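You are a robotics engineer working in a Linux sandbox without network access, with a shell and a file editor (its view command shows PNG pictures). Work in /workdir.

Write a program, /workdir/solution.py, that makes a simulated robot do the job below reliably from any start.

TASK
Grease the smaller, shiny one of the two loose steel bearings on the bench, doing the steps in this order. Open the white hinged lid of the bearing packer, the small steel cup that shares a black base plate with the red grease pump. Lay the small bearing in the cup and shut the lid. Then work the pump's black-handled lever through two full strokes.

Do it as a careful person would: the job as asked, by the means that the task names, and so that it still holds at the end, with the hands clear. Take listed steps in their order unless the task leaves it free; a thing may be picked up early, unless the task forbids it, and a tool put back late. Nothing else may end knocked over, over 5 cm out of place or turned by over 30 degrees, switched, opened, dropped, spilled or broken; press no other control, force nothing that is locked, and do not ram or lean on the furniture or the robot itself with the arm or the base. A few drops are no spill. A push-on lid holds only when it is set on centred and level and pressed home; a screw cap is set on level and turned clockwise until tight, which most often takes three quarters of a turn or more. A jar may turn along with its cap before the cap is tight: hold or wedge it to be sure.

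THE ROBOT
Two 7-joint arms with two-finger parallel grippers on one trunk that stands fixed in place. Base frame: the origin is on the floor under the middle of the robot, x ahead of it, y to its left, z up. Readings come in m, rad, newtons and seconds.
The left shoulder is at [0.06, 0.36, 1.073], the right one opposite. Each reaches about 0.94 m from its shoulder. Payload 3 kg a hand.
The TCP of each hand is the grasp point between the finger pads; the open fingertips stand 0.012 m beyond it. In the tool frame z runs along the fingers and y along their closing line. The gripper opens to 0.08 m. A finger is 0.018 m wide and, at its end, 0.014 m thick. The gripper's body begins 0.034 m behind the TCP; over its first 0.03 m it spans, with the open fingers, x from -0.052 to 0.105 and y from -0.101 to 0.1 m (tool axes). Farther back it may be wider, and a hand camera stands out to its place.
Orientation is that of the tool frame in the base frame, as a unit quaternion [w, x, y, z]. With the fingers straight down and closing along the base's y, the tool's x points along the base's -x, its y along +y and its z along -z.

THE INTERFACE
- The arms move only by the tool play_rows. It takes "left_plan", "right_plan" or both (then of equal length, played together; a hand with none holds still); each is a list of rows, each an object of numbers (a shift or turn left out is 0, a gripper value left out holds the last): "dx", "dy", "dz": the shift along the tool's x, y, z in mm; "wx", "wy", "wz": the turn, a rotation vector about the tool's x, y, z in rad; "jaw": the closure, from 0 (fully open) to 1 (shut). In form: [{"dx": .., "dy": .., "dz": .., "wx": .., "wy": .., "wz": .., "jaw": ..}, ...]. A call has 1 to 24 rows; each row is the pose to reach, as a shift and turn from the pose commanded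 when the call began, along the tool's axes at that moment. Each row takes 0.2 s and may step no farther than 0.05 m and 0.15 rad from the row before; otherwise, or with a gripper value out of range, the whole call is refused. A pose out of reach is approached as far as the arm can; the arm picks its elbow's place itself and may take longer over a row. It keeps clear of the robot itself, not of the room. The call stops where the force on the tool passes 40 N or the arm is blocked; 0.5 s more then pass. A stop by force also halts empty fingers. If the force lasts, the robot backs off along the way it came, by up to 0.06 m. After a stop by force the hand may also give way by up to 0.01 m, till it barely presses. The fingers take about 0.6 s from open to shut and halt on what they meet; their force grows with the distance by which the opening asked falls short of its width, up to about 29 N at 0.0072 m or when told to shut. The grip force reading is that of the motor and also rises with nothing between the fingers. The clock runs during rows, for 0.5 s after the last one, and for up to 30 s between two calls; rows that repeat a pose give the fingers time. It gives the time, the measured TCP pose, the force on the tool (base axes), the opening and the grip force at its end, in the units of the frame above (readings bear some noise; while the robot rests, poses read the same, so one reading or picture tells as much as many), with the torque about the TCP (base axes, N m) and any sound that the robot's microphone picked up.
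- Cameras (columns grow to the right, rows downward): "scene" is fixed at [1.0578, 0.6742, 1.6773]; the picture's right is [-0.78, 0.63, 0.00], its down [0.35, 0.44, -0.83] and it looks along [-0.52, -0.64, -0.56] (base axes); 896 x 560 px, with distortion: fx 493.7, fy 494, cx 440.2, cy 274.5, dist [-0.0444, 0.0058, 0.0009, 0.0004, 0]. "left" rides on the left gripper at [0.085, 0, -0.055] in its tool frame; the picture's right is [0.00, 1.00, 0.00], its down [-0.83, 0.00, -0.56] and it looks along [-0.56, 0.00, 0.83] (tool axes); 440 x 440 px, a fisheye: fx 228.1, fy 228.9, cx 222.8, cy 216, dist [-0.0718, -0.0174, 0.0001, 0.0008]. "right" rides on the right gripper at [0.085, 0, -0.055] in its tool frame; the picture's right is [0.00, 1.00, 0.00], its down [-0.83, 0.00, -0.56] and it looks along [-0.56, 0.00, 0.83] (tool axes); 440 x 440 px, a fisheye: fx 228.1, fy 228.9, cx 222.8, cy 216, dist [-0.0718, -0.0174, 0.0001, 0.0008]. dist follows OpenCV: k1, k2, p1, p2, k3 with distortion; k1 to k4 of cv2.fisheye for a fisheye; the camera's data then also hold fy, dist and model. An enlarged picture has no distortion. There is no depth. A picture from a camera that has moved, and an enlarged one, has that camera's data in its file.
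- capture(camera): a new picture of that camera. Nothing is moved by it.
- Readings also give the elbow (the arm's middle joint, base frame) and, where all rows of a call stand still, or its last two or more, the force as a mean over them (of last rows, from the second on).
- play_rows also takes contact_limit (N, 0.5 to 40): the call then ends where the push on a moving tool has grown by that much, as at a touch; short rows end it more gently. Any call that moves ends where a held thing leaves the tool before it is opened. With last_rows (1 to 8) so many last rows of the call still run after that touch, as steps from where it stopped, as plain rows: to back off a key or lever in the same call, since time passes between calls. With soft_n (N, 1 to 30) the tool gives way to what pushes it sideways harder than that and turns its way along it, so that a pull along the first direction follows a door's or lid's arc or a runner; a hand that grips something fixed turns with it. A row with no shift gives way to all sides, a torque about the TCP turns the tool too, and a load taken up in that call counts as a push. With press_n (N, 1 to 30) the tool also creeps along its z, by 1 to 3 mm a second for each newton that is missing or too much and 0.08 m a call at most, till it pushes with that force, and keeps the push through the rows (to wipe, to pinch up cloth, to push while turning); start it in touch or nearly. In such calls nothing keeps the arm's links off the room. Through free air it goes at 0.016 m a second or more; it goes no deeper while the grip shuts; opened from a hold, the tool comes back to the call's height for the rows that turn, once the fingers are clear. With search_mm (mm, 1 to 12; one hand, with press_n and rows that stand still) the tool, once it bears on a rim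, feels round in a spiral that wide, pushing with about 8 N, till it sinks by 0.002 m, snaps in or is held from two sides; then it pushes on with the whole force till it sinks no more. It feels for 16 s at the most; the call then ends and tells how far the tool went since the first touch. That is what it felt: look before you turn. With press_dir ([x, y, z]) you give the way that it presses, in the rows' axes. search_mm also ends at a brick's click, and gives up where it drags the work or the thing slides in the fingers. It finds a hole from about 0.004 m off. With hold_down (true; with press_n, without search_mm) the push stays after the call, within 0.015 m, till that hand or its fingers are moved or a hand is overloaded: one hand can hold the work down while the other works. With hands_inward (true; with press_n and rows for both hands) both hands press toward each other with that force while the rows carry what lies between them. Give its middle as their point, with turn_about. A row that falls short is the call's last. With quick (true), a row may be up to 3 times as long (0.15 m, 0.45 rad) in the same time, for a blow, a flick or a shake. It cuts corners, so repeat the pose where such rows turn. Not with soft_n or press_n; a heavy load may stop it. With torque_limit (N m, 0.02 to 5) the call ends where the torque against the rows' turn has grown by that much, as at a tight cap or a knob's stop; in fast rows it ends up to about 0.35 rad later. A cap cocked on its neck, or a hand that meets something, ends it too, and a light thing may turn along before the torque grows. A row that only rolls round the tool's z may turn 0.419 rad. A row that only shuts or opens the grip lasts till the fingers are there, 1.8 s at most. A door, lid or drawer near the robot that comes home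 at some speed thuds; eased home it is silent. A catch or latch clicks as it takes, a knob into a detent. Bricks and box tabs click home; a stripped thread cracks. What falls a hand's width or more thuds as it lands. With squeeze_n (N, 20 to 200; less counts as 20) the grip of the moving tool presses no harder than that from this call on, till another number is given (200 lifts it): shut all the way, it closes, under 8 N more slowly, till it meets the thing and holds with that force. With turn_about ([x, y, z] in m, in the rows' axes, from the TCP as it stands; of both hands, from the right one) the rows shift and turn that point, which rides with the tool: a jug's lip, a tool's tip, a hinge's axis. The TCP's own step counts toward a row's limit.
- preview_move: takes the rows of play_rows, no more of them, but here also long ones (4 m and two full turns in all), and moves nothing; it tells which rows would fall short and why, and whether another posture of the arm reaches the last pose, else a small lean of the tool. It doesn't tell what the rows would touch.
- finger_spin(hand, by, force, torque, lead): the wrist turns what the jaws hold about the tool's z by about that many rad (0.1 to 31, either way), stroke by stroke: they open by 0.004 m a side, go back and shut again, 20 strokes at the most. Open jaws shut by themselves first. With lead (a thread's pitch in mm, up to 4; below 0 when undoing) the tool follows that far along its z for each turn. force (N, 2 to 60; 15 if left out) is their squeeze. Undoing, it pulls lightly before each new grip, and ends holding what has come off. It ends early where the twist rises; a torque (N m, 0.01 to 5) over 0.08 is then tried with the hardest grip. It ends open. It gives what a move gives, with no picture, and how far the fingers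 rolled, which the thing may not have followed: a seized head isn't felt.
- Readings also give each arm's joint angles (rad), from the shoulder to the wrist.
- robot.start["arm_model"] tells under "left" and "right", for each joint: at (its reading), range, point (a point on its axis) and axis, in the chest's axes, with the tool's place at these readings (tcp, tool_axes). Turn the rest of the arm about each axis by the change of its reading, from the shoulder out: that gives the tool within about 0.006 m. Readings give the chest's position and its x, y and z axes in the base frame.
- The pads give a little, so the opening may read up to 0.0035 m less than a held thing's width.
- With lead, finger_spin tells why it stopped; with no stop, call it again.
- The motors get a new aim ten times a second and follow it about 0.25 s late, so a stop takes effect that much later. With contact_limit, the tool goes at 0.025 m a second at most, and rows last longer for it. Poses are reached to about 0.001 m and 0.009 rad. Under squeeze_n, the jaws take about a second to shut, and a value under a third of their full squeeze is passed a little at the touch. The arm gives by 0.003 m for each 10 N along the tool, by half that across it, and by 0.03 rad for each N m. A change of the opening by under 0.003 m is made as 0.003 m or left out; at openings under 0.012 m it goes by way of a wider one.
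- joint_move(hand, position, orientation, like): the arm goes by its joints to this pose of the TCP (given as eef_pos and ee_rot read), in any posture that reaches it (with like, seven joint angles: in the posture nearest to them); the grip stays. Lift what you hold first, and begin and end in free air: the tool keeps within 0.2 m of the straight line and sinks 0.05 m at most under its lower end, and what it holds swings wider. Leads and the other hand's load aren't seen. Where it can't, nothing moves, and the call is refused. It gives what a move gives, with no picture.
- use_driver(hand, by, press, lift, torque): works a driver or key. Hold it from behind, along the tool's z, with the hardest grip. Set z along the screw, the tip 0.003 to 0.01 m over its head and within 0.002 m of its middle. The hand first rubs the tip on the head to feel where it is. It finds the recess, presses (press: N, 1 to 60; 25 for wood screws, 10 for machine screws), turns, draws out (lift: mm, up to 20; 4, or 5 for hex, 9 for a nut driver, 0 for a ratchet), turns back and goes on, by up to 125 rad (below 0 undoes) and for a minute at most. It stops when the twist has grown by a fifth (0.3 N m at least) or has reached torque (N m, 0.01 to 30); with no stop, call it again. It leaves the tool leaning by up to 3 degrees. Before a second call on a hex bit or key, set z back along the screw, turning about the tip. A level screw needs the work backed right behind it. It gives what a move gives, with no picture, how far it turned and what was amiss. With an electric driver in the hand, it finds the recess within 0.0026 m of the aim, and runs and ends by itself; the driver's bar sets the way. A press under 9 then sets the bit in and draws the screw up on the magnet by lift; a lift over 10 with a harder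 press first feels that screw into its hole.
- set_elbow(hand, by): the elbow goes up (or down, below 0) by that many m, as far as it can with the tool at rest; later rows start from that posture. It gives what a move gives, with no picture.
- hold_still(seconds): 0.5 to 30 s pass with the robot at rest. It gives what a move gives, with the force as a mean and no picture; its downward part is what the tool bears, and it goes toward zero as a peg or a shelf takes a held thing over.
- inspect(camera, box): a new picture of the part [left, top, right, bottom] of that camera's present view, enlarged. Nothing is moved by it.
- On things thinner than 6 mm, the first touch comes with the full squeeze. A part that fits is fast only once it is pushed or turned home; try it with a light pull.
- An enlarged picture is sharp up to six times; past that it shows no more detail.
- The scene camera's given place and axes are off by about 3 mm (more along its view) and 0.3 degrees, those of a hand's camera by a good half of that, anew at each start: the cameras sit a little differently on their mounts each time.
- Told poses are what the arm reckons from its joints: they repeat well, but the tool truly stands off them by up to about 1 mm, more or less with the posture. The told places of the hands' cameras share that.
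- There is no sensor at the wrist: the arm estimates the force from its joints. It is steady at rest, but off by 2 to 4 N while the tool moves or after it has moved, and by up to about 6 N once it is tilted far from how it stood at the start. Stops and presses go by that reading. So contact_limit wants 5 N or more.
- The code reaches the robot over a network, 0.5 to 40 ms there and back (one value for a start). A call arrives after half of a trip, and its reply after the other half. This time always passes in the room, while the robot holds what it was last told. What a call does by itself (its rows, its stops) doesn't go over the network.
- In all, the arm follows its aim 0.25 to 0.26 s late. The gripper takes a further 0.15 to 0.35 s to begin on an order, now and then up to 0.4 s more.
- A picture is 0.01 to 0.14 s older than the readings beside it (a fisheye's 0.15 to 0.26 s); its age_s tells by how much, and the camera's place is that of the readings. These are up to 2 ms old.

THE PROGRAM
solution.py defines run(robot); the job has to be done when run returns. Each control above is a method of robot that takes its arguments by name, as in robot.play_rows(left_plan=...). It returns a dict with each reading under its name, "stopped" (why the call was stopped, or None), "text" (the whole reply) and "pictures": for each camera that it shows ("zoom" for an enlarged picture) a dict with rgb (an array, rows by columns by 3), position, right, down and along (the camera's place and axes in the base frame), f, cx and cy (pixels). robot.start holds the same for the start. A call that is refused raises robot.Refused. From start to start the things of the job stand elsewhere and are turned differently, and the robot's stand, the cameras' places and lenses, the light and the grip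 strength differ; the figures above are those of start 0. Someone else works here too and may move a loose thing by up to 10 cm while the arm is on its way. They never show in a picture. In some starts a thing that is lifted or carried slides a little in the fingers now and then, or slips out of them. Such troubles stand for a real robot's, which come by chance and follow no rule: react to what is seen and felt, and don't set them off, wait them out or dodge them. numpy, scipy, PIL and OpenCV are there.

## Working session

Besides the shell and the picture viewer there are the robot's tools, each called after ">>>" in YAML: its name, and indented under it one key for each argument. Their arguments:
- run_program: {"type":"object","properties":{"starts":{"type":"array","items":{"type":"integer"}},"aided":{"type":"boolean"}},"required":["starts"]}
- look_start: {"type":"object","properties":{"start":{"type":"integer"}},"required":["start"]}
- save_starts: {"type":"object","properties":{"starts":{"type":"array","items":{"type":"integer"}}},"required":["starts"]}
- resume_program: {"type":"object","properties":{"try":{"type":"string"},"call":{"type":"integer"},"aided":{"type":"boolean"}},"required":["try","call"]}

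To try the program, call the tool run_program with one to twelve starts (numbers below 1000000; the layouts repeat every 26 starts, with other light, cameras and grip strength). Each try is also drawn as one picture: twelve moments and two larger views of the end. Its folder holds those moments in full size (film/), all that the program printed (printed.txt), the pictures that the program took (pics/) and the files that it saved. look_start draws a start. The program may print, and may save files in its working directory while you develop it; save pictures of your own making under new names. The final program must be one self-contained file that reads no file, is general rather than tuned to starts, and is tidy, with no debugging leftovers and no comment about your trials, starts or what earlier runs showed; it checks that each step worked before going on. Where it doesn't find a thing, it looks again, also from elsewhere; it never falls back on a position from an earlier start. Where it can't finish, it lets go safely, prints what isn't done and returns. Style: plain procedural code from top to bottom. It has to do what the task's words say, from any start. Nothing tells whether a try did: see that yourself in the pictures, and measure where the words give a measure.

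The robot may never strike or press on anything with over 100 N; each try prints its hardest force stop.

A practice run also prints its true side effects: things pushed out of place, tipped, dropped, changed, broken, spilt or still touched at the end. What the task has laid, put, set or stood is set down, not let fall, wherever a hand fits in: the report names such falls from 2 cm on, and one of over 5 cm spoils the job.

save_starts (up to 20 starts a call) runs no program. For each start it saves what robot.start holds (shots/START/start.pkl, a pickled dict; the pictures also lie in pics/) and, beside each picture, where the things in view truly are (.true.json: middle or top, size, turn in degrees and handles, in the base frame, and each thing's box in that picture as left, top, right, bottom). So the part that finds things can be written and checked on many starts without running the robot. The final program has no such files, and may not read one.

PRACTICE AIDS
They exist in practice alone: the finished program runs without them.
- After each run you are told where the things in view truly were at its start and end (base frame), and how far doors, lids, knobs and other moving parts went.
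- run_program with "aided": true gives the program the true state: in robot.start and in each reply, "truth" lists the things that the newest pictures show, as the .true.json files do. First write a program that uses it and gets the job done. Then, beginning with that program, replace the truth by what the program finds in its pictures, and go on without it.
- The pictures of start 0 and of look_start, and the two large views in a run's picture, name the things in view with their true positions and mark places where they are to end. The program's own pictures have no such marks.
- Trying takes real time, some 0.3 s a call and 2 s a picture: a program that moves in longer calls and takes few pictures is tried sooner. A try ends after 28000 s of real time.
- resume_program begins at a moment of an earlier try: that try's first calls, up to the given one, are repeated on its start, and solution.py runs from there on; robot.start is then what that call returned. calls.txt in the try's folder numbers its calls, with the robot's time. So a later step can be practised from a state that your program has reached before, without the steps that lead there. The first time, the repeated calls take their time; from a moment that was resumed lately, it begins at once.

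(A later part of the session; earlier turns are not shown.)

```bash
cd /workdir && cat src/d_steps.py
```

```text
# ---------------------------------------------------------------- looking

def look(job, camera):
    """A new view. A hand's first one also tells where its camera truly sits."""
    job.now = job.robot.hold_still(seconds=0.5)
    view = read_picture(job.robot.capture(camera=camera)["pictures"][camera])
    if camera in HANDS:
        place, tool = pose_now(job, camera)
        if camera not in job.mounts:
            job.mounts[camera] = mount_error(view, place, tool, opening_now(job, camera))
        view.place += tool @ job.mounts[camera]
    return view


def look_from(job, eye, target):
    """A list with the view from one place of the packer's frame at another; empty if out of reach."""
    eye, target = to_base(job.packer, np.array([eye, target], float))
    yaws, leans = np.radians(np.mgrid[-60:61:15, 0:76:7.5].reshape(2, -1))
    tools = tool_axes(job.packer[3] + yaws, leans)
    off_axis = np.arccos(tools @ unit(CAMERA_VIEW) @ unit(target - eye))
    hand, _, posture, margin = choose_path(job, [(eye - tools @ CAMERA_PLACE, tools, job.lid)], FULL_OPENING,
                                           0.02 * off_axis ** 2 + 0.005 * np.abs(yaws), [job.hand])
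    if margin < 0.015:
        return []
    reach(job, hand, posture, FULL_OPENING)
    return [look(job, hand)]


def look_around(job):
    """Views of the packer and the bench beside it from several sides, one after the other."""
    for eye, target in LOOKOUTS:
        yield from look_from(job, eye, target)


def search_packer(job):
    """Find the packer; failing that, swing the hands' cameras to either side and look again."""
    views = [read_picture(raw) for raw in job.robot.start["pictures"].values()]
    for swing in (0.5, -0.5, None):
        packer, likeness = find_packer(views)
        if likeness > 0.55:
            return fit_packer(views, packer, (0.008, 0.004))[0], views
        if swing is None:
            raise Unfinished("the bearing packer was not found")
        views = [look(job, "scene")]
        for hand in HANDS:
            place, tool = job.aim[hand]
            move(job, hand, place, turn(Z, swing) @ tool)
            views.append(look(job, hand))
            move(job, hand, place, tool)


def survey(job):
    """Find the packer, map what else stands near it and measure it from close by."""
    job.packer, job.views = search_packer(job)
    job.clutter = map_clutter(job.views, job.packer, job.packer[:3])
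    free_side = to_base(job.packer, 0.1 * Y)
    job.hand = min(HANDS, key=lambda hand: np.linalg.norm(job.arms[hand].points[0] - free_side))
    close = list(look_around(job))
    if len(close) < 2:
        raise Unfinished("the bearing packer is out of reach")
    job.packer, contrast = fit_packer(close, job.packer, (0.004, 0.002))
    if contrast < 0.12:
        raise Unfinished("the bearing packer could not be measured")
    job.lid = lid_angle(close, job.packer)
    job.views += close
    job.clutter = map_clutter(job.views, job.packer, job.packer[:3])


# ---------------------------------------------------------------- the lid

def tab_pose(job, angle, tool):
    """The pose with the middles of the pads on the tab, so that it swivels there without creeping."""
    return to_base(job.packer, on_lid(TAB_PINCH, angle)) - PAD_MIDDLE * tool[..., 2], tool


def ease_lid(job, hand, tool, angles):
    """Take the pinched lid on in small steps until it bears against its stop."""
    for angle in angles:
        place = tab_pose(job, angle, tool)[0]
        onward = unit(place - job.aim[hand][0])
        if not move(job, hand, place, tool, step=0.001) or force_now(job, hand) @ onward < -LID_PUSH:
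            break


def swing_lid(job, goal):
    """Pinch the lid's tab from its sides, take it round the hinge to its stop and let go."""
    flips, leans, rolls = np.radians(np.mgrid[0:181:180, 0:71:2.5, 0:7:3].reshape(3, -1))
    tools = tool_axes(job.packer[3], leans) @ turn(-X, rolls) @ turn(Z, flips)
    stops = [(*tab_pose(job, angle, tools), angle) for angle in np.linspace(job.lid, goal, 8)]
    before, after = ((places - 0.05 * tools[..., 2], tools, lid) for places, _, lid in (stops[0], stops[-1]))
    costs = 0.005 * np.abs(leans - 0.7) + 0.001 * flips + 0.06 * rolls
    hand, best, posture, margin = choose_path(job, [before, *stops, after], TAB_OPENING, costs, fingers=False)
    if margin < 0:
        raise Unfinished("the lid is out of reach")

    reach(job, hand, posture, TAB_OPENING)
    tool, way = tools[best], 1 if goal > 0 else -1
    if move(job, hand, *tab_pose(job, job.lid, tool), contact_limit=10):
        set_opening(job, hand, 0.0, squeeze_n=20)
        nearly = way * max(way * job.lid, way * goal - 0.08)
        arc = [tab_pose(job, angle, tool) for angle in np.linspace(job.lid, nearly, 24)]
        if abs(opening_now(job, hand) - 2 * TAB[1, 1]) < 0.005 and play(job, hand, arc):
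            ease_lid(job, hand, tool, np.arange(nearly, goal + 0.12 * way, 0.02 * way)[1:])
        job.aim[hand] = pose_now(job, hand)
        set_opening(job, hand, TAB_OPENING, squeeze_n=200)
    back_off(job, hand, 0.06)
    return hand


def set_lid(job, goal, slack):
    """Swing the lid until it is seen to stay at that opening."""
    for _ in range(ATTEMPTS):
        views = [look(job, swing_lid(job, goal))]
        job.lid = lid_angle(views, job.packer)
        if abs(job.lid - goal) > slack:
            job.lid = lid_angle(views + list(look_around(job)), job.packer)
        if abs(job.lid - goal) <= slack:
            job.lid = goal
            return
    raise Unfinished(f"the lid stays at {np.degrees(job.lid):.0f} degrees")


def open_lid(job):
    set_lid(job, LID_OPEN, np.radians(8))


def shut_lid(job):
    set_lid(job, 0.0, np.radians(2))


# ---------------------------------------------------------------- the bearing

def search_bearing(job):
    """Look for the small bearing with all cameras, and then from other places."""
    views, elsewhere = [look(job, camera) for camera in ("scene", *HANDS)], look_around(job)
    while views:
        top = find_bearing(views, job.packer, job.packer, 0.7)
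        if top is not None:
            return top
        views = list(islice(elsewhere, 1))
    raise Unfinished("the small bearing was not found")


def locate_bearing(job):
    """Find the small bearing, and look down on it to see how much room it has."""
    top = search_bearing(job)
    below = to_packer(job.packer, top)
    views = look_from(job, below + [0.02, 0, 0.29], below)
    closer = find_bearing(views, job.packer, top, 0.12) if views else None
    top = top if closer is None else closer
    job.views += views
    job.clutter = map_clutter(job.views, job.packer, top)
    return top


def finger_drop(leans):
    """How far the lowest corner of the fingers lies under the TCP."""
    return FINGER_TIP * np.cos(leans) + FINGER_HALF_WIDTH * np.abs(np.sin(leans))


def plan_carry(job, top):
    """Choose a hand and a way to pick the bearing up and take it, level, to above the cup."""
    leans, yaws = np.radians(np.mgrid[-22.5:46:7.5, -180:180:15].reshape(2, -1))
    yaws += job.packer[3]
    tools = tool_axes(yaws, leans)
    picks = top + (finger_drop(leans) - GRIP_DEPTH)[:, None] * Z
    drops = to_base(job.packer, (finger_drop(leans) + CUP_RIM)[:, None] * Z)
    detours = np.tile(DETOURS @ turn(Z, job.packer[3]).T, (PAIRS, 1))
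    plans = []
    for hand in HANDS:
        stops = [(picks + rise * Z, tools, job.lid) for rise in (HOVER, HOVER / 2, 0)]
        hovers, at_pick = rate_paths(job, hand, stops, PICK_OPENING)
        at_drop = rate_paths(job, hand, [(drops, tools, job.lid)], DROP_OPENING, fingers=False)[1]

        # Pair each grip with each release of the same lean, and keep the most promising pairs.
        pick, drop = np.nonzero(leans[:, None] == leans)
        swings = (yaws[drop] - yaws[pick] + np.pi) % (2 * np.pi) - np.pi
        costs = (risk(at_pick[pick]) + risk(at_drop[drop]) + 0.002 * np.abs(swings)
                 + 0.008 * np.abs(leans[pick] - 0.35) + 0.003 * (hand != job.hand)
                 + 0.001 * np.abs(hovers[pick] - joints_now(job, hand)).max(1))
        kept = np.repeat(np.argsort(costs)[:PAIRS], len(DETOURS))
        pick, drop, swings, costs = pick[kept], drop[kept], swings[kept], costs[kept]

        starts, ends = picks[pick] + HOVER * Z, drops[drop] + OVER_CUP * Z
        stops = [(starts + share * (ends - starts) + np.sin(np.pi * share) * detours,
                  tool_axes(yaws[pick] + share * swings, leans[pick]), job.lid)
                 for share in np.linspace(0, 1, 13)]
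        on_way = rate_paths(job, hand, stops, DROP_OPENING, near=hovers[pick])[1]
        costs += risk(on_way) + 0.02 * np.linalg.norm(detours, axis=1)
        best = np.argmin(costs)
        plans.append(SimpleNamespace(
            cost=costs[best], margin=min(at_pick[pick[best]], at_drop[drop[best]], on_way[best]),
            hand=hand, posture=hovers[pick[best]], fingers=finger_drop(leans[pick[best]]),
            way=[(places[best], axes[best]) for places, axes, _ in stops]))
    return min(plans, key=lambda plan: plan.cost)


def holds_bearing(job, hand):
    return abs(opening_now(job, hand) - 2 * BEARING_RADIUS) < 0.008


def pick_bearing(job, plan, top):
    """Come down on the bearing, checking on the way that it still lies there, and grip it."""
    hand = plan.hand
    reach(job, hand, plan.posture, PICK_OPENING)
    for above in (0.025, 0.0):
        top = find_bearing([look(job, hand)], job.packer, top, 0.016)
        if top is None:
            break
        place = top + (plan.fingers - GRIP_DEPTH + above) * Z
        move(job, hand, place, step=0.004, contact_limit=8)
        if np.linalg.norm(pose_now(job, hand)[0] - place) > 0.006:
            break
    else:
        set_opening(job, hand, 0.0)
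        if holds_bearing(job, hand):
            return True
        set_opening(job, hand, PICK_OPENING)
    move(job, hand, *plan.way[0])
    return False


def put_back(job, plan, grip_pose):
    """Go back along the carrying way and set the bearing down where it was taken."""
    here = job.aim[plan.hand][0]
    nearest = np.argmin([np.linalg.norm(place - here) for place, _ in plan.way])
    play(job, plan.hand, plan.way[nearest::-1])
    move(job, plan.hand, *grip_pose, step=0.004, contact_limit=8)
    set_opening(job, plan.hand, PICK_OPENING)
    move(job, plan.hand, *plan.way[0])


def lower_into_cup(job, plan):
    """Centre the held bearing by sight and lower it until the fingers are just over the rim."""
    hand = plan.hand
    for above in (0.012, 0.0015):
        place, views = job.aim[hand][0], [look(job, hand)]
        top = fit_bearing(views, place + (GRIP_DEPTH - plan.fingers) * Z)
        if top is None:
            return False
        place = place + (job.packer[:3] - top) * [1, 1, 0]
        move(job, hand, place, step=0.002)
        place[2] = job.packer[2] + CUP_RIM + plan.fingers + above
        move(job, hand, place, step=0.002, contact_limit=6)
        if not holds_bearing(job, hand):
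            return False
    return pose_now(job, hand)[0][2] - place[2] < 0.004


def carry_bearing(job, plan):
    """Take the gripped bearing to the cup and let it go there; if that fails, put it back."""
    hand, grip_pose = plan.hand, job.aim[plan.hand]
    if play(job, hand, plan.way) and holds_bearing(job, hand) and lower_into_cup(job, plan):
        set_opening(job, hand, DROP_OPENING)
        move(job, hand, *plan.way[-1], step=0.01)
    elif holds_bearing(job, hand):
        put_back(job, plan, grip_pose)
    else:
        move(job, hand, job.aim[hand][0] + OVER_CUP * Z, contact_limit=8)


def bearing_in_cup(job, hand):
    """Whether the hand's camera shows the bearing lying flat on the floor of the cup."""
    views, seat = [look(job, hand)], to_base(job.packer, (CUP_FLOOR + BEARING_HEIGHT) * Z)
    top = find_bearing(views, job.packer, seat, 0.012)
    top = None if top is None else fit_bearing(views, top)
    return top is not None and np.all(np.abs(to_packer(job.packer, top) - to_packer(job.packer, seat))
                                      < [0.01, 0.01, 0.0045])


def lay_bearing(job):
    for _ in range(3 * ATTEMPTS):
        top = locate_bearing(job)
        if np.linalg.norm((top - job.packer[:3])[:2]) < 0.012 and look_from(job, *CUP_LOOKOUT):
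            if bearing_in_cup(job, job.hand):
                return
        plan = plan_carry(job, top)
        if plan.margin < -0.008:
            raise Unfinished("there is no room to take the small bearing")
        if pick_bearing(job, plan, top):
            carry_bearing(job, plan)
            if bearing_in_cup(job, plan.hand):
                return
    raise Unfinished("the small bearing could not be got into the cup")


# ---------------------------------------------------------------- the lever

def handle_pose(packer, yaw, lean, pushed):
    """The pose that pinches the handle with its end against the palm, so that it cannot creep."""
    slant = LEVER_REST + lean * np.cos(yaw)
    depth = -PALM - (HANDLE_END - HANDLE_GRIP) * np.sin(slant) - HANDLE_RADIUS * np.cos(slant)
    tool = turn(Y, -pushed) @ tool_axes(yaw, lean)
    place = on_lever(HANDLE_GRIP, pushed) + depth[..., None] * tool[..., 2]
    return to_base(packer, place), turn(Z, packer[3]) @ tool


def lever_angle(job, hand, grip):
    """How far the lever is pushed down, going by the hand that holds it."""
    (out, _, up), (rest_out, _, rest_up) = (
        to_packer(job.packer, place) - PIVOT
        for place in (pose_now(job, hand)[0], handle_pose(job.packer, *grip, 0.0)[0]))
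    return np.arctan2(rest_up, -rest_out) - np.arctan2(up, -out)


def holds_handle(job, hand):
    return HANDLE_RADIUS < opening_now(job, hand) < 2.5 * HANDLE_RADIUS


def swing_lever(job, hand, grip, angles, **options):
    return play(job, hand, [handle_pose(job.packer, *grip, pushed) for pushed in angles], **options)


def stroke(job, hand, grip):
    """Push the lever down until its stop is felt and raise it again. True for a full stroke."""
    pushed, nudge = 0.9 * LEVER_STROKE, np.radians(0.8)
    going = swing_lever(job, hand, grip, np.linspace(0, pushed, 16))
    deepest = lever_angle(job, hand, grip)
    while going and pushed < 1.6 * LEVER_STROKE:
        pushed += nudge
        going = swing_lever(job, hand, grip, [pushed], step=0.0012)
        gain = lever_angle(job, hand, grip) - deepest
        deepest += max(gain, 0)
        going = going and (gain > 0.45 * nudge or deepest < 0.93 * LEVER_STROKE)
    full = holds_handle(job, hand) and deepest > 0.93 * LEVER_STROKE
    swing_lever(job, hand, grip, np.linspace(deepest, -0.005, 16))
    return full and lever_angle(job, hand, grip) < 0.04 * LEVER_STROKE


def work_lever(job):
    """Take the lever by its handle, work it through the strokes and let go."""
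    yaws, leans = np.radians(np.mgrid[0:181:180, -10:11:5].reshape(2, -1))
    places, tools = handle_pose(job.packer, yaws, leans, 0.0)
    stops = [(places - 0.06 * tools[..., 2], tools, job.lid)]
    stops += [(*handle_pose(job.packer, yaws, leans, share * LEVER_STROKE), job.lid) for share in (0, 0.5, 1)]
    costs, strokes = 0.02 * np.abs(leans * np.cos(yaws) - 0.09), 0
    for _ in range(ATTEMPTS):
        hand, best, posture, margin = choose_path(job, stops, HANDLE_OPENING, costs, lever=False)
        if margin < 0:
            raise Unfinished("the lever is out of reach")
        reach(job, hand, posture, HANDLE_OPENING)
        move(job, hand, places[best], tools[best], step=0.004, contact_limit=12)
        set_opening(job, hand, 0.0)
        while strokes < STROKES and holds_handle(job, hand) and stroke(job, hand, (yaws[best], leans[best])):
            strokes += 1
        set_opening(job, hand, HANDLE_OPENING)
        back_off(job, hand, 0.06)
        if strokes == STROKES:
            return
    raise Unfinished(f"the lever made only {strokes} full strokes")


# ---------------------------------------------------------------- the job

def run(robot):
    job = SimpleNamespace(robot=robot, now=robot.start, mounts={}, packer=None, lid=0.0)
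    job.arms = {hand: read_arm(robot.start, hand) for hand in HANDS}
    job.aim = {hand: pose_now(job, hand) for hand in HANDS}
    steps = [(survey, "find the packer"), (open_lid, "open the lid"),
             (lay_bearing, "lay the small bearing in the cup"), (shut_lid, "shut the lid"),
             (work_lever, "work the lever through two strokes")]
    try:
        while steps:
            steps[0][0](job)
            steps.pop(0)
        print("The bearing is greased.")
    except (Unfinished, robot.Refused) as trouble:
        print(f"Stopped, as {trouble}. Not done: {', '.join(name for _, name in steps)}.")
    try:
        for hand in HANDS if job.packer is not None else ():
            go_home(job, hand)
    except (Unfinished, robot.Refused) as trouble:
        print(f"The arms are not back at rest, as {trouble}.")
```

>>> run_program:
  starts: [23,49,36,38,27,47,0,12]
  aided: true

```text
start 23: the program ran to its end; ended at 187 s after 132 calls; force stops 0; side effects: none; picture: runs/017_start23/film.png
truly, at the start (base frame, m): bearing packer lid middle [0.684, -0.514, 0.974], turned to -0.0 degrees (shut 0.0, open 105.0); wheel bearing middle [0.771, -0.377, 0.907], turned -171.0 degrees; packer cup top [0.686, -0.516, 0.95], turned -135.0 degrees; grease pump lever middle [0.526, -0.54, 1.172], turned to -0.0 degrees (shut 0.0, open 30.0)
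truly, at the end (base frame, m): bearing packer lid middle [0.684, -0.514, 0.974], turned to -0.0 degrees (shut 0.0, open 105.0); wheel bearing middle [0.689, -0.521, 0.957], turned 130.0 degrees; packer cup top [0.686, -0.516, 0.95], turned -135.0 degrees; grease pump lever middle [0.526, -0.54, 1.172], turned to -0.0 degrees (shut 0.0, open 30.0)
truly, parts that move: bearing packer lid turns from 0 (shut) to 105 (open) degrees: -0 at the start, -0 to 105 on the way, -0 at the end; grease pump lever turns from 0 (shut) to 30 (open) degrees: -0 at the start, -0 to 30 on the way, -0 at the end; bearing heater switch turns from 0 (shut) to 50 (open) degrees: -0 at the start, -0 to -0 on the way, -0 at the end; plug drawer slides from 0 (shut) to 312 (open) mm: 0 at the start, 0 to 0 on the way, 0 at the end; spray bottle trigger turns from 0 (shut) to 20 (open) degrees: -0 at the start, -0 to -0 on the way, -0 at the end; tire pump handle slides from 0 (shut) to 150 (open) mm: -0 at the start, -0 to -0 on the way, -0 at the end; exhaust fan switch turns from 0 (shut) to 50 (open) degrees: -0 at the start, -0 to -0 on the way, -0 at the end

start 49: the program ran to its end; ended at 158 s after 105 calls; force stops 0; side effects: none; picture: runs/017_start49/film.png
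truly, at the start (base frame, m): bearing packer lid middle [0.684, -0.514, 0.974], turned to -0.0 degrees (shut 0.0, open 105.0); wheel bearing middle [0.771, -0.377, 0.907], turned -171.0 degrees; packer cup top [0.686, -0.516, 0.95], turned -135.0 degrees; grease pump lever middle [0.525, -0.54, 1.172], turned to -0.0 degrees (shut 0.0, open 30.0)
truly, at the end (base frame, m): bearing packer lid middle [0.684, -0.514, 0.974], turned to -0.0 degrees (shut 0.0, open 105.0); wheel bearing middle [0.686, -0.518, 0.957], turned 144.0 degrees; packer cup top [0.686, -0.516, 0.95], turned -135.0 degrees; grease pump lever middle [0.525, -0.54, 1.172], turned to -0.0 degrees (shut 0.0, open 30.0)
truly, parts that move: bearing packer lid turns from 0 (shut) to 105 (open) degrees: -0 at the start, -0 to 105 on the way, -0 at the end; grease pump lever turns from 0 (shut) to 30 (open) degrees: -0 at the start, -0 to 30 on the way, -0 at the end; bearing heater switch turns from 0 (shut) to 50 (open) degrees: -0 at the start, -0 to -0 on the way, -0 at the end; plug drawer slides from 0 (shut) to 312 (open) mm: 0 at the start, 0 to 0 on the way, 0 at the end; spray bottle trigger turns from 0 (shut) to 20 (open) degrees: -0 at the start, -0 to -0 on the way, -0 at the end; tire pump handle slides from 0 (shut) to 150 (open) mm: -0 at the start, -0 to -0 on the way, -0 at the end; exhaust fan switch turns from 0 (shut) to 50 (open) degrees: -0 at the start, -0 to -0 on the way, -0 at the end

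start 36: the program ran to its end; ended at 186 s after 126 calls; force stops 0; side effects: none; picture: runs/017_start36/film.png
truly, at the start (base frame, m): bearing packer lid middle [0.847, 0.07, 0.974], turned to -0.0 degrees (shut 0.0, open 105.0); wheel bearing middle [0.892, 0.198, 0.907], turned 125.0 degrees; packer cup top [0.85, 0.07, 0.95], turned -90.0 degrees; grease pump lever middle [0.753, -0.06, 1.172], turned to -0.0 degrees (shut 0.0, open 30.0)
truly, at the end (base frame, m): bearing packer lid middle [0.847, 0.07, 0.974], turned to -0.0 degrees (shut 0.0, open 105.0); packer cup top [0.85, 0.07, 0.95], turned -90.0 degrees; grease pump lever middle [0.753, -0.06, 1.172], turned to -0.0 degrees (shut 0.0, open 30.0)
truly, parts that move: bearing packer lid turns from 0 (shut) to 105 (open) degrees: -0 at the start, -0 to 105 on the way, -0 at the end; grease pump lever turns from 0 (shut) to 30 (open) degrees: -0 at the start, -0 to 30 on the way, -0 at the end; bearing heater switch turns from 0 (shut) to 50 (open) degrees: -0 at the start, -0 to -0 on the way, -0 at the end; plug drawer slides from 0 (shut) to 312 (open) mm: 0 at the start, 0 to 0 on the way, 0 at the end; spray bottle trigger turns from 0 (shut) to 20 (open) degrees: -0 at the start, -0 to -0 on the way, -0 at the end; tire pump handle slides from 0 (shut) to 150 (open) mm: -0 at the start, -0 to -0 on the way, -0 at the end; exhaust fan switch turns from 0 (shut) to 50 (open) degrees: -0 at the start, -0 to -0 on the way, -0 at the end

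start 38: the program ran to its end; ended at 177 s after 112 calls; force stops 0; side effects: none; picture: runs/017_start38/film.png
truly, at the start (base frame, m): bearing packer lid middle [0.847, 0.02, 0.974], turned to -0.0 degrees (shut 0.0, open 105.0); wheel bearing middle [0.693, 0.211, 0.907], turned -155.0 degrees; packer cup top [0.85, 0.02, 0.95], turned -90.0 degrees; grease pump lever middle [0.753, -0.11, 1.172], turned to -0.0 degrees (shut 0.0, open 30.0)
truly, at the end (base frame, m): bearing packer lid middle [0.847, 0.02, 0.974], turned to -0.0 degrees (shut 0.0, open 105.0); packer cup top [0.85, 0.02, 0.95], turned -90.0 degrees; grease pump lever middle [0.753, -0.11, 1.172], turned to -0.0 degrees (shut 0.0, open 30.0)
truly, parts that move: bearing packer lid turns from 0 (shut) to 105 (open) degrees: -0 at the start, -0 to 105 on the way, -0 at the end; grease pump lever turns from 0 (shut) to 30 (open) degrees: -0 at the start, -0 to 30 on the way, -0 at the end; bearing heater switch turns from 0 (shut) to 50 (open) degrees: -0 at the start, -0 to -0 on the way, -0 at the end; plug drawer slides from 0 (shut) to 312 (open) mm: 0 at the start, 0 to 0 on the way, 0 at the end; spray bottle trigger turns from 0 (shut) to 20 (open) degrees: -0 at the start, -0 to -0 on the way, -0 at the end; tire pump handle slides from 0 (shut) to 150 (open) mm: -0 at the start, -0 to -0 on the way, -0 at the end; exhaust fan switch turns from 0 (shut) to 50 (open) degrees: -0 at the start, -0 to -0 on the way, -0 at the end

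start 27: the program ran to its end; ended at 181 s after 124 calls; force stops 0; side effects: none; picture: runs/017_start27/film.png
truly, at the start (base frame, m): bearing packer lid middle [0.747, 0.02, 0.974], turned to -0.0 degrees (shut 0.0, open 105.0); wheel bearing middle [0.768, 0.117, 0.907], turned -18.0 degrees; packer cup top [0.75, 0.02, 0.95], turned -90.0 degrees; grease pump lever middle [0.653, -0.11, 1.172], turned to -0.0 degrees (shut 0.0, open 30.0)
truly, at the end (base frame, m): bearing packer lid middle [0.747, 0.02, 0.974], turned to -0.0 degrees (shut 0.0, open 105.0); packer cup top [0.75, 0.02, 0.95], turned -90.0 degrees; grease pump lever middle [0.653, -0.11, 1.172], turned to -0.0 degrees (shut 0.0, open 30.0)
truly, parts that move: bearing packer lid turns from 0 (shut) to 105 (open) degrees: -0 at the start, -0 to 105 on the way, -0 at the end; grease pump lever turns from 0 (shut) to 30 (open) degrees: -0 at the start, -0 to 30 on the way, -0 at the end; bearing heater switch turns from 0 (shut) to 50 (open) degrees: -0 at the start, -0 to -0 on the way, -0 at the end; plug drawer slides from 0 (shut) to 312 (open) mm: 0 at the start, 0 to 0 on the way, 0 at the end; spray bottle trigger turns from 0 (shut) to 20 (open) degrees: -0 at the start, -0 to -0 on the way, -0 at the end; tire pump handle slides from 0 (shut) to 150 (open) mm: -0 at the start, -0 to -0 on the way, -0 at the end; exhaust fan switch turns from 0 (shut) to 50 (open) degrees: -0 at the start, -0 to -0 on the way, -0 at the end

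start 47: the program ran to its end; ended at 166 s after 108 calls; force stops 1, the hardest at 40 N; side effects: none; picture: runs/017_start47/film.png
truly, at the start (base frame, m): bearing packer lid middle [0.847, 0.02, 0.974], turned to -0.0 degrees (shut 0.0, open 105.0); wheel bearing middle [0.741, -0.039, 0.907], turned 12.0 degrees; packer cup top [0.85, 0.02, 0.95], turned -90.0 degrees; grease pump lever middle [0.753, -0.11, 1.172], turned to -0.0 degrees (shut 0.0, open 30.0)
truly, at the end (base frame, m): bearing packer lid middle [0.847, 0.02, 0.974], turned to -0.0 degrees (shut 0.0, open 105.0); packer cup top [0.85, 0.02, 0.95], turned -90.0 degrees; grease pump lever middle [0.753, -0.11, 1.172], turned to -0.0 degrees (shut 0.0, open 30.0)
truly, parts that move: bearing packer lid turns from 0 (shut) to 105 (open) degrees: -0 at the start, -0 to 105 on the way, -0 at the end; grease pump lever turns from 0 (shut) to 30 (open) degrees: -0 at the start, -0 to 30 on the way, -0 at the end; bearing heater switch turns from 0 (shut) to 50 (open) degrees: -0 at the start, -0 to -0 on the way, -0 at the end; plug drawer slides from 0 (shut) to 312 (open) mm: 0 at the start, 0 to 0 on the way, 0 at the end; spray bottle trigger turns from 0 (shut) to 20 (open) degrees: -0 at the start, -0 to -0 on the way, -0 at the end; tire pump handle slides from 0 (shut) to 150 (open) mm: -0 at the start, -0 to -0 on the way, -0 at the end; filter drawer slides from 0 (shut) to 312 (open) mm: 0 at the start, 0 to 0 on the way, 0 at the end; exhaust fan switch turns from 0 (shut) to 50 (open) degrees: -0 at the start, -0 to -0 on the way, -0 at the end

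start 0: the program ran to its end; ended at 174 s after 107 calls; force stops 1, the hardest at 40 N; side effects: none; picture: runs/017_start0/film.png
truly, at the start (base frame, m): bearing packer lid middle [0.797, 0.12, 0.974], turned to -0.0 degrees (shut 0.0, open 105.0); wheel bearing middle [0.836, 0.232, 0.907], turned 126.0 degrees; packer cup top [0.8, 0.12, 0.95], turned -90.0 degrees; grease pump lever middle [0.703, -0.01, 1.172], turned to -0.0 degrees (shut 0.0, open 30.0)
truly, at the end (base frame, m): bearing packer lid middle [0.797, 0.12, 0.974], turned to -0.0 degrees (shut 0.0, open 105.0); packer cup top [0.8, 0.12, 0.95], turned -90.0 degrees; grease pump lever middle [0.703, -0.01, 1.172], turned to -0.0 degrees (shut 0.0, open 30.0)
truly, parts that move: bearing packer lid turns from 0 (shut) to 105 (open) degrees: -0 at the start, -0 to 105 on the way, -0 at the end; grease pump lever turns from 0 (shut) to 30 (open) degrees: -0 at the start, -0 to 30 on the way, -0 at the end; bearing heater switch turns from 0 (shut) to 50 (open) degrees: -0 at the start, -0 to -0 on the way, -0 at the end; plug drawer slides from 0 (shut) to 312 (open) mm: 0 at the start, 0 to 0 on the way, 0 at the end; spray bottle trigger turns from 0 (shut) to 20 (open) degrees: -0 at the start, -0 to -0 on the way, -0 at the end; tire pump handle slides from 0 (shut) to 150 (open) mm: -0 at the start, -0 to -0 on the way, -0 at the end; exhaust fan switch turns from 0 (shut) to 50 (open) degrees: -0 at the start, -0 to -0 on the way, -0 at the end

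start 12: the program ran to its end; ended at 167 s after 109 calls; force stops 1, the hardest at 40 N; side effects: none; picture: runs/017_start12/film.png
truly, at the start (base frame, m): bearing packer lid middle [0.847, 0.02, 0.974], turned to -0.0 degrees (shut 0.0, open 105.0); wheel bearing middle [0.693, 0.211, 0.907], turned -155.0 degrees; packer cup top [0.85, 0.02, 0.95], turned -90.0 degrees; grease pump lever middle [0.753, -0.11, 1.172], turned to -0.0 degrees (shut 0.0, open 30.0)
truly, at the end (base frame, m): bearing packer lid middle [0.847, 0.02, 0.974], turned to -0.0 degrees (shut 0.0, open 105.0); packer cup top [0.85, 0.02, 0.95], turned -90.0 degrees; grease pump lever middle [0.753, -0.11, 1.172], turned to -0.0 degrees (shut 0.0, open 30.0)
truly, parts that move: bearing packer lid turns from 0 (shut) to 105 (open) degrees: -0 at the start, -0 to 105 on the way, -0 at the end; grease pump lever turns from 0 (shut) to 30 (open) degrees: -0 at the start, -0 to 30 on the way, -0 at the end; bearing heater switch turns from 0 (shut) to 50 (open) degrees: -0 at the start, -0 to -0 on the way, -0 at the end; plug drawer slides from 0 (shut) to 312 (open) mm: 0 at the start, 0 to 0 on the way, 0 at the end; spray bottle trigger turns from 0 (shut) to 20 (open) degrees: -0 at the start, -0 to -0 on the way, -0 at the end; exhaust fan switch turns from 0 (shut) to 50 (open) degrees: -0 at the start, -0 to -0 on the way, -0 at the end
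```

```bash
cd /workdir && python3 sm.py 017; python3 lidstat.py 017; cat pr.sh
```

```text
017_start0 pk0.7,-0.2,-0.8,0.,0.25 m=l32,l63,l52,l13,l76,l13,r43 lid=0.0,103.5,0.0 carry(l m19 l-22 y120>150) pickT bearT stroT stroT Fmax 25#93 Fj 4 dj 0.11#10 b=0.8,0.123,0.957,0 #103 t=164.5 play r n=4 stopped in row 4 right hand: the force on the tool passed its limi OK
017_start12 pk-0.7,-1.,-0.8,-0.2,0.27 m=l56,l63,l82,l12,l88,l12,r45 lid=0.0,105.0,0.0 carry(l m17 l38 y-15>-15) pickT bearT stroT stroT Fmax 25#94 Fj 3 dj 0.13#14 b=0.851,0.02,0.957,0 #105 t=156.8 play r n=4 stopped in row 4 right hand: the force on the tool passed its limi OK
017_start23 pk-0.,-1.3,-0.2,-0.,0.27 m=r71,r44,r65,r16,r102,r71,r60,r15,r34 lid=0.0,103.5,0.0 carry(r m12 l30 y0>315) finNone0.0 pickF finNone0.06 carry(r m12 l38 y15>315) pickT bearT stroT stroT Fmax 33#118 Fj 3 dj 0.07#6 b=0.689,-0.521,0.957,0 OK
017_start27 pk0.5,0.8,-1.,0.1,0.24 m=l41,l63,l82,l13,l82,l82,l13,r76 lid=0.0,103.5,0.0 carry(l m14 l-22 y105>150) finNone0.0 pickF carry(l m15 l38 y0>-15) pickT bearT stroT stroT Fmax 24#120 Fj 4 dj 0.10#54 b=0.752,0.021,0.957,0 OK
017_start36 pk0.5,0.5,-1.3,-0.3,0.25 m=l62,l63,l82,l11,l78,l64,l11,r50 lid=0.0,105.0,0.0 carry(l m19 l-22 y135>150) finNone0.0 pickF carry(l m7 l45 y45>-15) pickT bearT stroT stroT Fmax 19#122 Fj 4 dj 0.07#102 b=0.85,0.071,0.957,0 OK
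017_start38 pk1.3,0.3,-1.,0.2,0.26 m=l76,l63,l54,l10,l87,l11,r40 lid=0.0,103.5,0.0 carry(l m17 l38 y-15>-15) pickT bearT stroT stroT Fmax 26#107 Fj 3 dj 0.17#15 b=0.851,0.019,0.957,0 OK
017_start47 pk1.,0.,-0.,-0.2,0.25 m=l69,l63,l82,l10,l30,l11,r40 lid=0.0,103.5,0.0 carry(l m17 l38 y-15>-15) pickT bearT stroT stroT Fmax 22#104 Fj 4 dj 0.20#15 b=0.851,0.021,0.957,0 #95 t=140.0 play r n=4 stopped in row 2 right hand: the force on the tool passed its limit OK
017_start49 pk0.5,-1.2,-0.5,0.,0.26 m=r76,r44,r64,r17,r101,r16,r36 lid=0.0,105.0,0.0 carry(r m12 l30 y0>-45) pickT bearT stroT stroT Fmax 31#89 Fj 4 dj 0.46#104 b=0.686,-0.518,0.957,0 OK
roll 0 lean 37.5 open: -0.8/18N
roll 0 lean 37.5 shut: 0.8/18N 0.6/19N
roll 0 lean 40.0 open: -0.8/21N
roll 0 lean 42.5 open: -0.3/19N
roll 0 lean 42.5 shut: 0.5/20N
roll 6 lean 15.0 open: 1.7/23N -1.5/20N
roll 6 lean 15.0 shut: 6.8/22N 6.0/16N
roll 6 lean 50.0 open: -1.3/16N 0.6/16N
roll 6 lean 50.0 shut: 0.8/19N -0.9/18N -2.0/21N
roll 6 lean 52.5 open: 1.3/19N
#!/bin/bash
# pr.sh runs/DIR : compact log
sed -e "s/np.float[0-9]*//g; s/array//g; s/'bearing p'/lid/; s/'wheel bea'/b/; s/'grease pu'/lev/; s/the force on the tool //; s/; the commanded pose.*//; s/stops so far.*//; s/  */ /g" $1/printed.txt | grep -v '^ *$' | cut -c1-190
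```

```bash
cd /workdir && ./pr.sh runs/017_start49 | sed -n '1,200p' | cut -c1-150
```

```text
find_packer [0.6s]: (('err mm/deg', ([-2. , -4. , -0. , 2.3])), (0.83))
fit_packer [0.2s]: (([ 0.685 , -0.521 , 0.9015, -0.7854]), ('err mm/deg', ([-1. , -5. , 1.5, 0. ])), (0.31))
choose_path [0.1s]: ('right', 50, ([ 0.2 , 0.29, -0.06, 1.77, -0.91, 0.78, -1.63]), (0.076))
 #1 t=1.8 play r n=1 p=[-0.3779 -0.2135 0.524 ] F=[-0.1, -0.1, -0.1] w=0.08 g=0.0 
 #2 t=4.7 join r dj=0.02 p=[-0.0808 0.2001 0.2007] F=[-0.4, 1.0, 0.0] w=0.08 g=0.1 
 #4 capture right {lid: -0.0, b: ([0.771, -0.377, 0.907], 0), lev: -0.0}
mount_error [0.0s]: (([ 0.1, 1. , -1.9]), 0.57, 'told', ([ 85.1, -0. , -54.1]), 0.08)
look [0.0s]: [ 85.2 1. -56. ]
choose_path [0.0s]: ('right', 48, ([ 0.05, 0.12, -0.18, 2. , -0.49, 0.66, -2.14]), (0.044))
 #5 t=6.6 play r n=1 p=[-0.0811 0.2002 0.2011] F=[-0.4, 0.6, 0.2] w=0.08 g=0.0 
 #6 t=8.2 join r dj=0.04 p=[-0.0256 0.0496 0.1893] F=[-0.7, 1.1, 0.5] w=0.08 g=0.1 
 #8 capture right {lid: -0.0, b: ([0.771, -0.377, 0.907], 0), lev: -0.0}
look [0.0s]: [ 85.4 1.3 -56.5]
choose_path [0.1s]: ('right', 52, ([ 0.13, -0.06, -0.08, 2.4 , -1.64, 0.7 , -0.98]), (0.064))
 #9 t=10.1 play r n=1 p=[-0.0257 0.0499 0.1894] F=[-0.7, 1.1, 0.5] w=0.08 g=0.2 
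 #10 t=12.5 join r dj=0.03 p=[-0.1352 0.0407 0.1392] F=[-2.0, 2.5, -1.5] w=0.08 g=0.1 
 #12 capture right {lid: -0.0, b: ([0.771, -0.377, 0.907], 0), lev: -0.0}
look [0.0s]: [ 85.1 1.2 -56.4]
fit_packer [0.2s]: (([ 0.6865, -0.5172, 0.8995, -0.7854]), ('err mm/deg', ([ 0.5, -1.2, -0.5, 0. ])), (0.26))
lid_angle [0.3s]: 0.0
survey [2.3s]: right
choose_path [0.5s]: ('right', 20, ([ 0.08, 0.12, -0.22, 2.08, -0.3 , 0.82, -2.28]), (0.017))
 #13 t=16.0 play r n=1 p=[-0.1334 0.0367 0.141 ] F=[-1.6, 3.6, -2.0] w=0.0519 g=0.1 
 #14 t=18.6 join r dj=0.07 p=[-0.0649 0.0058 0.1287] F=[-1.2, 1.7, 0.2] w=0.0519 g=0.0 
 #15 t=21.1 play r n=3 p=[-0.0526 0.0003 0.0807] F=[-2.3, 0.7, 0.6] w=0.0519 g=0.1 
 #16 t=22.7 play r n=1 p=[-0.0525 0.0009 0.0806] F=[-1.0, 2.7, 0.1] w=0.0304 g=18.2 
 #17 t=28.0 play r n=24 p=[0.0621 0.0014 0.1675] F=[-1.7, 4.8, -1.4] w=0.0312 g=19.7 
 #18 t=29.0 play r n=2 p=[0.064 0.0011 0.1668] F=[-1.1, 5.5, -1.3] w=0.0308 g=19.6 
 #19 t=29.9 play r n=2 p=[0.0663 0.0013 0.1664] F=[-3.4, 4.7, 0.2] w=0.0312 g=19.7 
 #20 t=30.8 play r n=2 p=[0.0677 0.001 0.1659] F=[-2.5, 4.5, -0.9] w=0.0312 g=19.5 
 #21 t=31.8 play r n=2 p=[0.0688 0.0012 0.1655] F=[-2.7, 6.2, -0.4] w=0.0308 g=19.3 
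 #22 t=32.7 play r n=2 p=[0.0688 0.0012 0.1655] F=[-8.6, 8.7, 0.2] w=0.0308 g=19.0 
 #23 t=34.7 play r n=1 p=[0.0689 0.0011 0.1656] F=[-0.9, 1.2, -0.5] w=0.0519 g=0.0 
 #24 t=36.4 play r n=6 p=[0.0561 0.0063 0.2216] F=[0.2, 0.4, 0.0] w=0.0519 g=0.2 
 #26 capture right {lid: 105.0, b: ([0.771, -0.377, 0.907], 0), lev: -0.0}
look [0.0s]: [ 85.3 1. -56.4]
lid_angle [0.1s]: 105.0
 #28 capture scene {lid: 105.0, b: ([0.771, -0.377, 0.907], 0), lev: -0.0}
look [0.0s]: 
 #30 capture left {lid: 105.0, b: ([0.771, -0.377, 0.907], 0), lev: -0.0}
mount_error [0.0s]: (([0.2, 1.2, 2.6]), 0.46, 'told', ([ 84.2, -0.8, -55.6]), 0.08)
look [0.0s]: [ 84.5 0.5 -53. ]
 #32 capture right {lid: 105.0, b: ([0.771, -0.377, 0.907], 0), lev: -0.0}
look [0.0s]: [ 85.3 1. -56.4]
find_bearing [0.4s]: ((([ 0.7705, -0.3817, 0.9135]), 'err mm', ([-0.5, -4.7, -0.5])), 0.3)
choose_path [0.0s]: ('right', 48, ([ 0.16, 0.25, -0.1 , 1.75, -0.49, 0.84, -2.02]), (0.101))
 #33 t=42.5 play r n=1 p=[0.0562 0.0063 0.2217] F=[0.2, 0.4, 0.0] w=0.08 g=0.1 
 #34 t=44.0 join r dj=0.01 p=[-0.0631 0.1557 0.2135] F=[-0.9, 1.6, -0.2] w=0.08 g=0.1 
 #36 capture right {lid: 105.0, b: ([0.771, -0.377, 0.907], 0), lev: -0.0}
look [0.0s]: [ 85.4 1.3 -56.5]
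find_bearing [0.0s]: ((([ 0.7725, -0.3767, 0.9135]), 'err mm', ([ 1.5, 0.3, -0.5])), 0.47)
plan_carry [1.2s]: ('right', 'margin', (0.012), 'lean', 30, 'yaws', [0, -45], 'mid', ([-0.0193, 0.0801, 0.1034]), 'bearing', ([-0.0385, 0.1602, 0.014 
 #37 t=47.7 play r n=1 p=[-0.0623 0.1555 0.2138] F=[-0.5, 1.7, 0.5] w=0.0722 g=0.1 
 #38 t=48.8 join r dj=0.00 p=[-0.0388 0.1604 0.0932] F=[-0.6, 1.2, 0.3] w=0.0722 g=0.0 
 #40 capture right {lid: 105.0, b: ([0.771, -0.377, 0.907], 0), lev: -0.0}
look [0.0s]: [ 85.7 1.2 -56.4]
find_bearing [0.0s]: ((([ 0.7725, -0.3762, 0.9135]), 'err mm', ([ 1.5, 0.8, -0.5])), 0.45)
 #41 t=53.0 play r n=13 p=[-0.0388 0.1608 0.0431] F=[0.4, 2.6, 0.9] w=0.0722 g=0.0 
 #43 capture right {lid: 105.0, b: ([0.771, -0.377, 0.907], 0), lev: -0.0}
look [0.0s]: [ 85.6 1.2 -56.4]
find_bearing [0.0s]: ((([ 0.772 , -0.3752, 0.9135]), 'err mm', ([ 1. , 1.8, -0.5])), 0.33)
 #44 t=56.0 play r n=7 p=[-0.04 0.161 0.0176] F=[-1.3, 0.6, -0.2] w=0.0722 g=0.0 
 #45 t=57.9 play r n=1 p=[-0.0398 0.1612 0.0178] F=[-1.4, 1.4, -0.4] w=0.0472 g=25.8 
pick_bearing [0.1s]: True
 #46 t=61.6 play r n=16 p=[0.0001 0.0005 0.1144] F=[-1.9, 2.8, -1.4] w=0.0472 g=26.0 
 #48 capture right {lid: 105.0, b: ([0.687, -0.518, 1.003], 0), lev: -0.0}
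look [0.0s]: [ 85.4 0.9 -56.6]
fit_bearing [0.0s]: ((([ 0.6868, -0.5175, 1.0097]), 'err mm', ([-0.2, 0.5, -0.3])), 'moved', ([ 0.4, -0.2, 0.2]), 'tilt', ([0.04, 0. ]), 0.31)
 #49 t=63.5 play r n=1 p=[0.0001 0.0002 0.1138] F=[-1.6, 2.7, -0.9] w=0.0472 g=26.0 
 #50 t=66.4 play r n=12 p=[-0.0008 0.0001 0.0911] F=[-0.4, 1.4, -0.2] w=0.0472 g=26.3 
 #52 capture right {lid: 105.0, b: ([0.686, -0.518, 0.98], 0), lev: -0.0}
look [0.0s]: [ 85.2 1. -56.3]
fit_bearing [0.0s]: ((([ 0.6862, -0.517 , 0.9872]), 'err mm', ([0.2, 1. , 0.2])), 'moved', ([0. , 0. , 0.7]), 'tilt', ([ 0.01, -0. ]), 0.25)
 #53 t=68.2 play r n=1 p=[-0.0008 0.0001 0.0912] F=[-0.5, 1.4, -0.3] w=0.0472 g=25.5 
 #54 t=70.0 play r n=6 p=[-0. -0.0002 0.08 ] F=[-0.7, 2.4, -0.1] w=0.0472 g=26.0 
 #55 t=71.4 play r n=1 p=[-0. -0.0002 0.0804] F=[-0.6, 1.6, 0.8] w=0.0562 g=0.0 
 #56 t=72.8 play r n=4 p=[-0.0005 0.0005 0.1139] F=[-1.5, 1.4, -0.1] w=0.0562 g=0.1 
 #58 capture right {lid: 105.0, b: ([0.686, -0.518, 0.957], 0), lev: -0.0}
look [0.0s]: [ 85.3 0.9 -56.6]
find_bearing [0.0s]: ((([ 0.6865, -0.5168, 0.9635]), 'err mm', ([ 0.5, 1.2, -0.5])), 0.32)
fit_bearing [0.0s]: ((([ 0.6863, -0.5175, 0.9637]), 'err mm', ([ 0.3, 0.5, -0.3])), 'moved', ([-0.2, -0.7, 0.2]), 'tilt', ([ 0.01, -0.01]), 0.31)
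bearing_in_cup [0.0s]: True
choose_path [0.5s]: ('right', 20, ([-0.07, 0.36, -0.19, 1.54, -0.18, 1.09, -2.51]), (0.016))
 #59 t=75.6 play r n=1 p=[-0.0004 0.0002 0.1138] F=[-1.5, 1.4, 0.0] w=0.0519 g=0.1 
 #60 t=76.6 join r dj=0.00 p=[0.0003 0.0017 0.2046] F=[-0.8, 1.9, -0.4] w=0.0519 g=0.1 
 #61 t=78.8 join r dj=0.00 p=[ 0.047 -0.0037 0.3144] F=[-0.4, 1.7, -0.9] w=0.0519 g=0.0 
 #62 t=79.8 join r dj=0.01 p=[0.057 0.0054 0.2132] F=[-1.5, 1.0, 2.1] w=0.0519 g=0.1 
 #63 t=82.3 play r n=3 p=[0.0696 0.0002 0.1643] F=[-0.6, 1.5, 0.0] w=0.0519 g=0.0 
 #64 t=83.9 play r n=1 p=[0.0698 0.0011 0.1639] F=[0.7, 3.1, 1.7] w=0.0312 g=17.5 
 #65 t=89.2 play r n=24 p=[-0.0507 0.0012 0.0884] F=[2.3, 0.1, 3.1] w=0.0304 g=15.5 
 #66 t=90.1 play r n=2 p=[-0.0509 0.0016 0.0872] F=[4.8, -0.6, 2.3] w=0.0304 g=15.7 
 #67 t=91.1 play r n=2 p=[-0.0509 0.0013 0.0862] F=[4.7, -0.6, 2.7] w=0.0304 g=15.4 
 #68 t=92.0 play r n=2 p=[-0.0509 0.0013 0.0862] F=[4.0, -1.0, 5.9] w=0.0304 g=15.1 
 #69 t=92.9 play r n=2 p=[-0.0509 0.0013 0.0862] F=[2.9, -1.2, 9.5] w=0.0304 g=15.1 
 #70 t=94.9 play r n=1 p=[-0.051 0.0012 0.0861] F=[-1.9, 1.1, 0.5] w=0.0523 g=0.0 
 #71 t=96.8 play r n=7 p=[-0.0676 0.0068 0.1384] F=[-0.1, 2.0, 0.7] w=0.0523 g=0.1 
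 #73 capture right {lid: -0.0, b: ([0.686, -0.518, 0.957], 0), lev: -0.0}
look [0.0s]: [ 85.6 1.5 -56.6]
lid_angle [0.1s]: 0.0
choose_path [0.1s]: ('right', 3, ([ 0.32, -0.42, -0.51, 2.02, -0.25, 1.42, -2.49]), (0.036))
 #74 t=99.2 play r n=1 p=[-0.0674 0.0066 0.1382] F=[-0.1, 1.9, 0.7] w=0.0601 g=0.0 
 #75 t=101.3 join r dj=0.00 p=[-0.0778 -0.0039 0.3111] F=[-0.4, 1.0, 0.1] w=0.0601 g=0.1 
 #76 t=103.0 join r dj=0.00 p=[-0.1508 -0.1554 0.3928] F=[-1.4, 0.8, 0.0] w=0.0601 g=0.0 
 #77 t=104.7 join r dj=0.02 p=[-0.1378 -0.1311 0.341 ] F=[0.4, 0.5, 1.0] w=0.0601 g=0.0 
 #78 t=108.2 play r n=15 p=[-0.1325 -0.1301 0.2814] F=[-1.7, -0.9, 0.5] w=0.0601 g=0.1 
 #79 t=109.8 play r n=1 p=[-0.1325 -0.1294 0.2814] F=[0.5, 1.6, -0.2] w=0.0203 g=25.7 
 #80 t=113.5 play r n=16 p=[-0.1491 -0.1295 0.2097] F=[0.4, -1.0, 21.5] w=0.0203 g=26.1 
 #81 t=114.8 play r n=4 p=[-0.149 -0.1293 0.2077] F=[-2.6, 1.9, 22.0] w=0.0203 g=25.8 
 #82 t=116.2 play r n=4 p=[-0.1492 -0.1294 0.2048] F=[-2.5, 0.1, 21.6] w=0.0203 g=26.1 
 #83 t=117.5 play r n=4 p=[-0.1494 -0.1294 0.203 ] F=[-2.6, 0.8, 21.1] w=0.0203 g=25.8 
 #84 t=118.8 play r n=4 p=[-0.1491 -0.1295 0.1998] F=[-2.8, 0.7, 22.8] w=0.0203 g=26.0 
 #85 t=120.2 play r n=4 p=[-0.1487 -0.1296 0.1976] F=[-2.5, -0.4, 23.8] w=0.0203 g=26.2 
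 #86 t=121.5 play r n=4 p=[-0.1491 -0.1295 0.195 ] F=[-0.9, -0.3, 22.4] w=0.0203 g=26.1 
 #87 t=122.8 play r n=4 p=[-0.1487 -0.1294 0.193 ] F=[-3.9, 3.8, 23.6] w=0.0203 g=25.7 heard: thud
 #88 t=124.2 play r n=4 p=[-0.1485 -0.1293 0.1903] F=[-2.7, 3.0, 23.4] w=0.0203 g=25.9 
 #89 t=125.5 play r n=4 p=[-0.1485 -0.1293 0.1899] F=[-2.4, 0.3, 30.8] w=0.0203 g=25.5 
 #90 t=129.4 play r n=17 p=[-0.1334 -0.1295 0.2806] F=[-4.2, 3.7, -0.9] w=0.0203 g=25.8 
stroke [0.1s]: True
 #91 t=133.2 play r n=16 p=[-0.1497 -0.1294 0.2085] F=[1.0, -0.1, 19.8] w=0.0203 g=25.7 
 #92 t=134.5 play r n=4 p=[-0.1496 -0.1293 0.2059] F=[-4.5, 2.7, 19.7] w=0.0203 g=25.9 
 #93 t=135.8 play r n=4 p=[-0.1497 -0.1293 0.2037] F=[-5.3, 3.6, 19.7] w=0.0203 g=26.0 
 #94 t=137.2 play r n=4 p=[-0.1496 -0.1293 0.2012] F=[-3.1, 5.2, 19.9] w=0.0203 g=25.3 
 #95 t=138.5 play r n=4 p=[-0.1493 -0.1294 0.1985] F=[-2.8, 4.0, 19.9] w=0.0203 g=25.9 
 #96 t=139.9 play r n=4 p=[-0.1494 -0.1294 0.1961] F=[-3.1, 2.8, 21.9] w=0.0203 g=25.8 
 #97 t=141.2 play r n=4 p=[-0.1493 -0.1296 0.1938] F=[-4.5, 3.5, 20.4] w=0.0203 g=26.2 heard: thud
 #98 t=142.5 play r n=4 p=[-0.1491 -0.1294 0.1915] F=[-7.1, 5.1, 22.8] w=0.0203 g=26.0 
 #99 t=143.9 play r n=4 p=[-0.149 -0.1295 0.1894] F=[-7.0, 4.4, 22.7] w=0.0203 g=26.1 
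 #100 t=145.2 play r n=4 p=[-0.149 -0.1295 0.1895] F=[-6.3, 2.8, 28.1] w=0.0203 g=25.9 
 #101 t=149.2 play r n=17 p=[-0.1336 -0.1293 0.2805] F=[-5.9, 4.1, -0.4] w=0.0203 g=26.5 
stroke [0.1s]: True
 #102 t=150.7 play r n=1 p=[-0.1336 -0.1293 0.2805] F=[-1.0, 0.1, -0.5] w=0.0601 g=0.1 
 #103 t=152.7 play r n=7 p=[-0.1363 -0.1299 0.3417] F=[-1.0, 0.4, 0.4] w=0.0601 g=0.1 
The bearing is greased.
 #104 t=156.3 join r dj=0.46 p=[-0.4138 -0.2578 0.553 ] F=[0.4, 0.5, -0.1] w=0.0601 g=0.0 
 #105 t=157.8 join r dj=0.00 p=[-0.3764 -0.217 0.526 ] F=[-0.7, -0.2, 1.5] w=0.0601 g=0.0 
```

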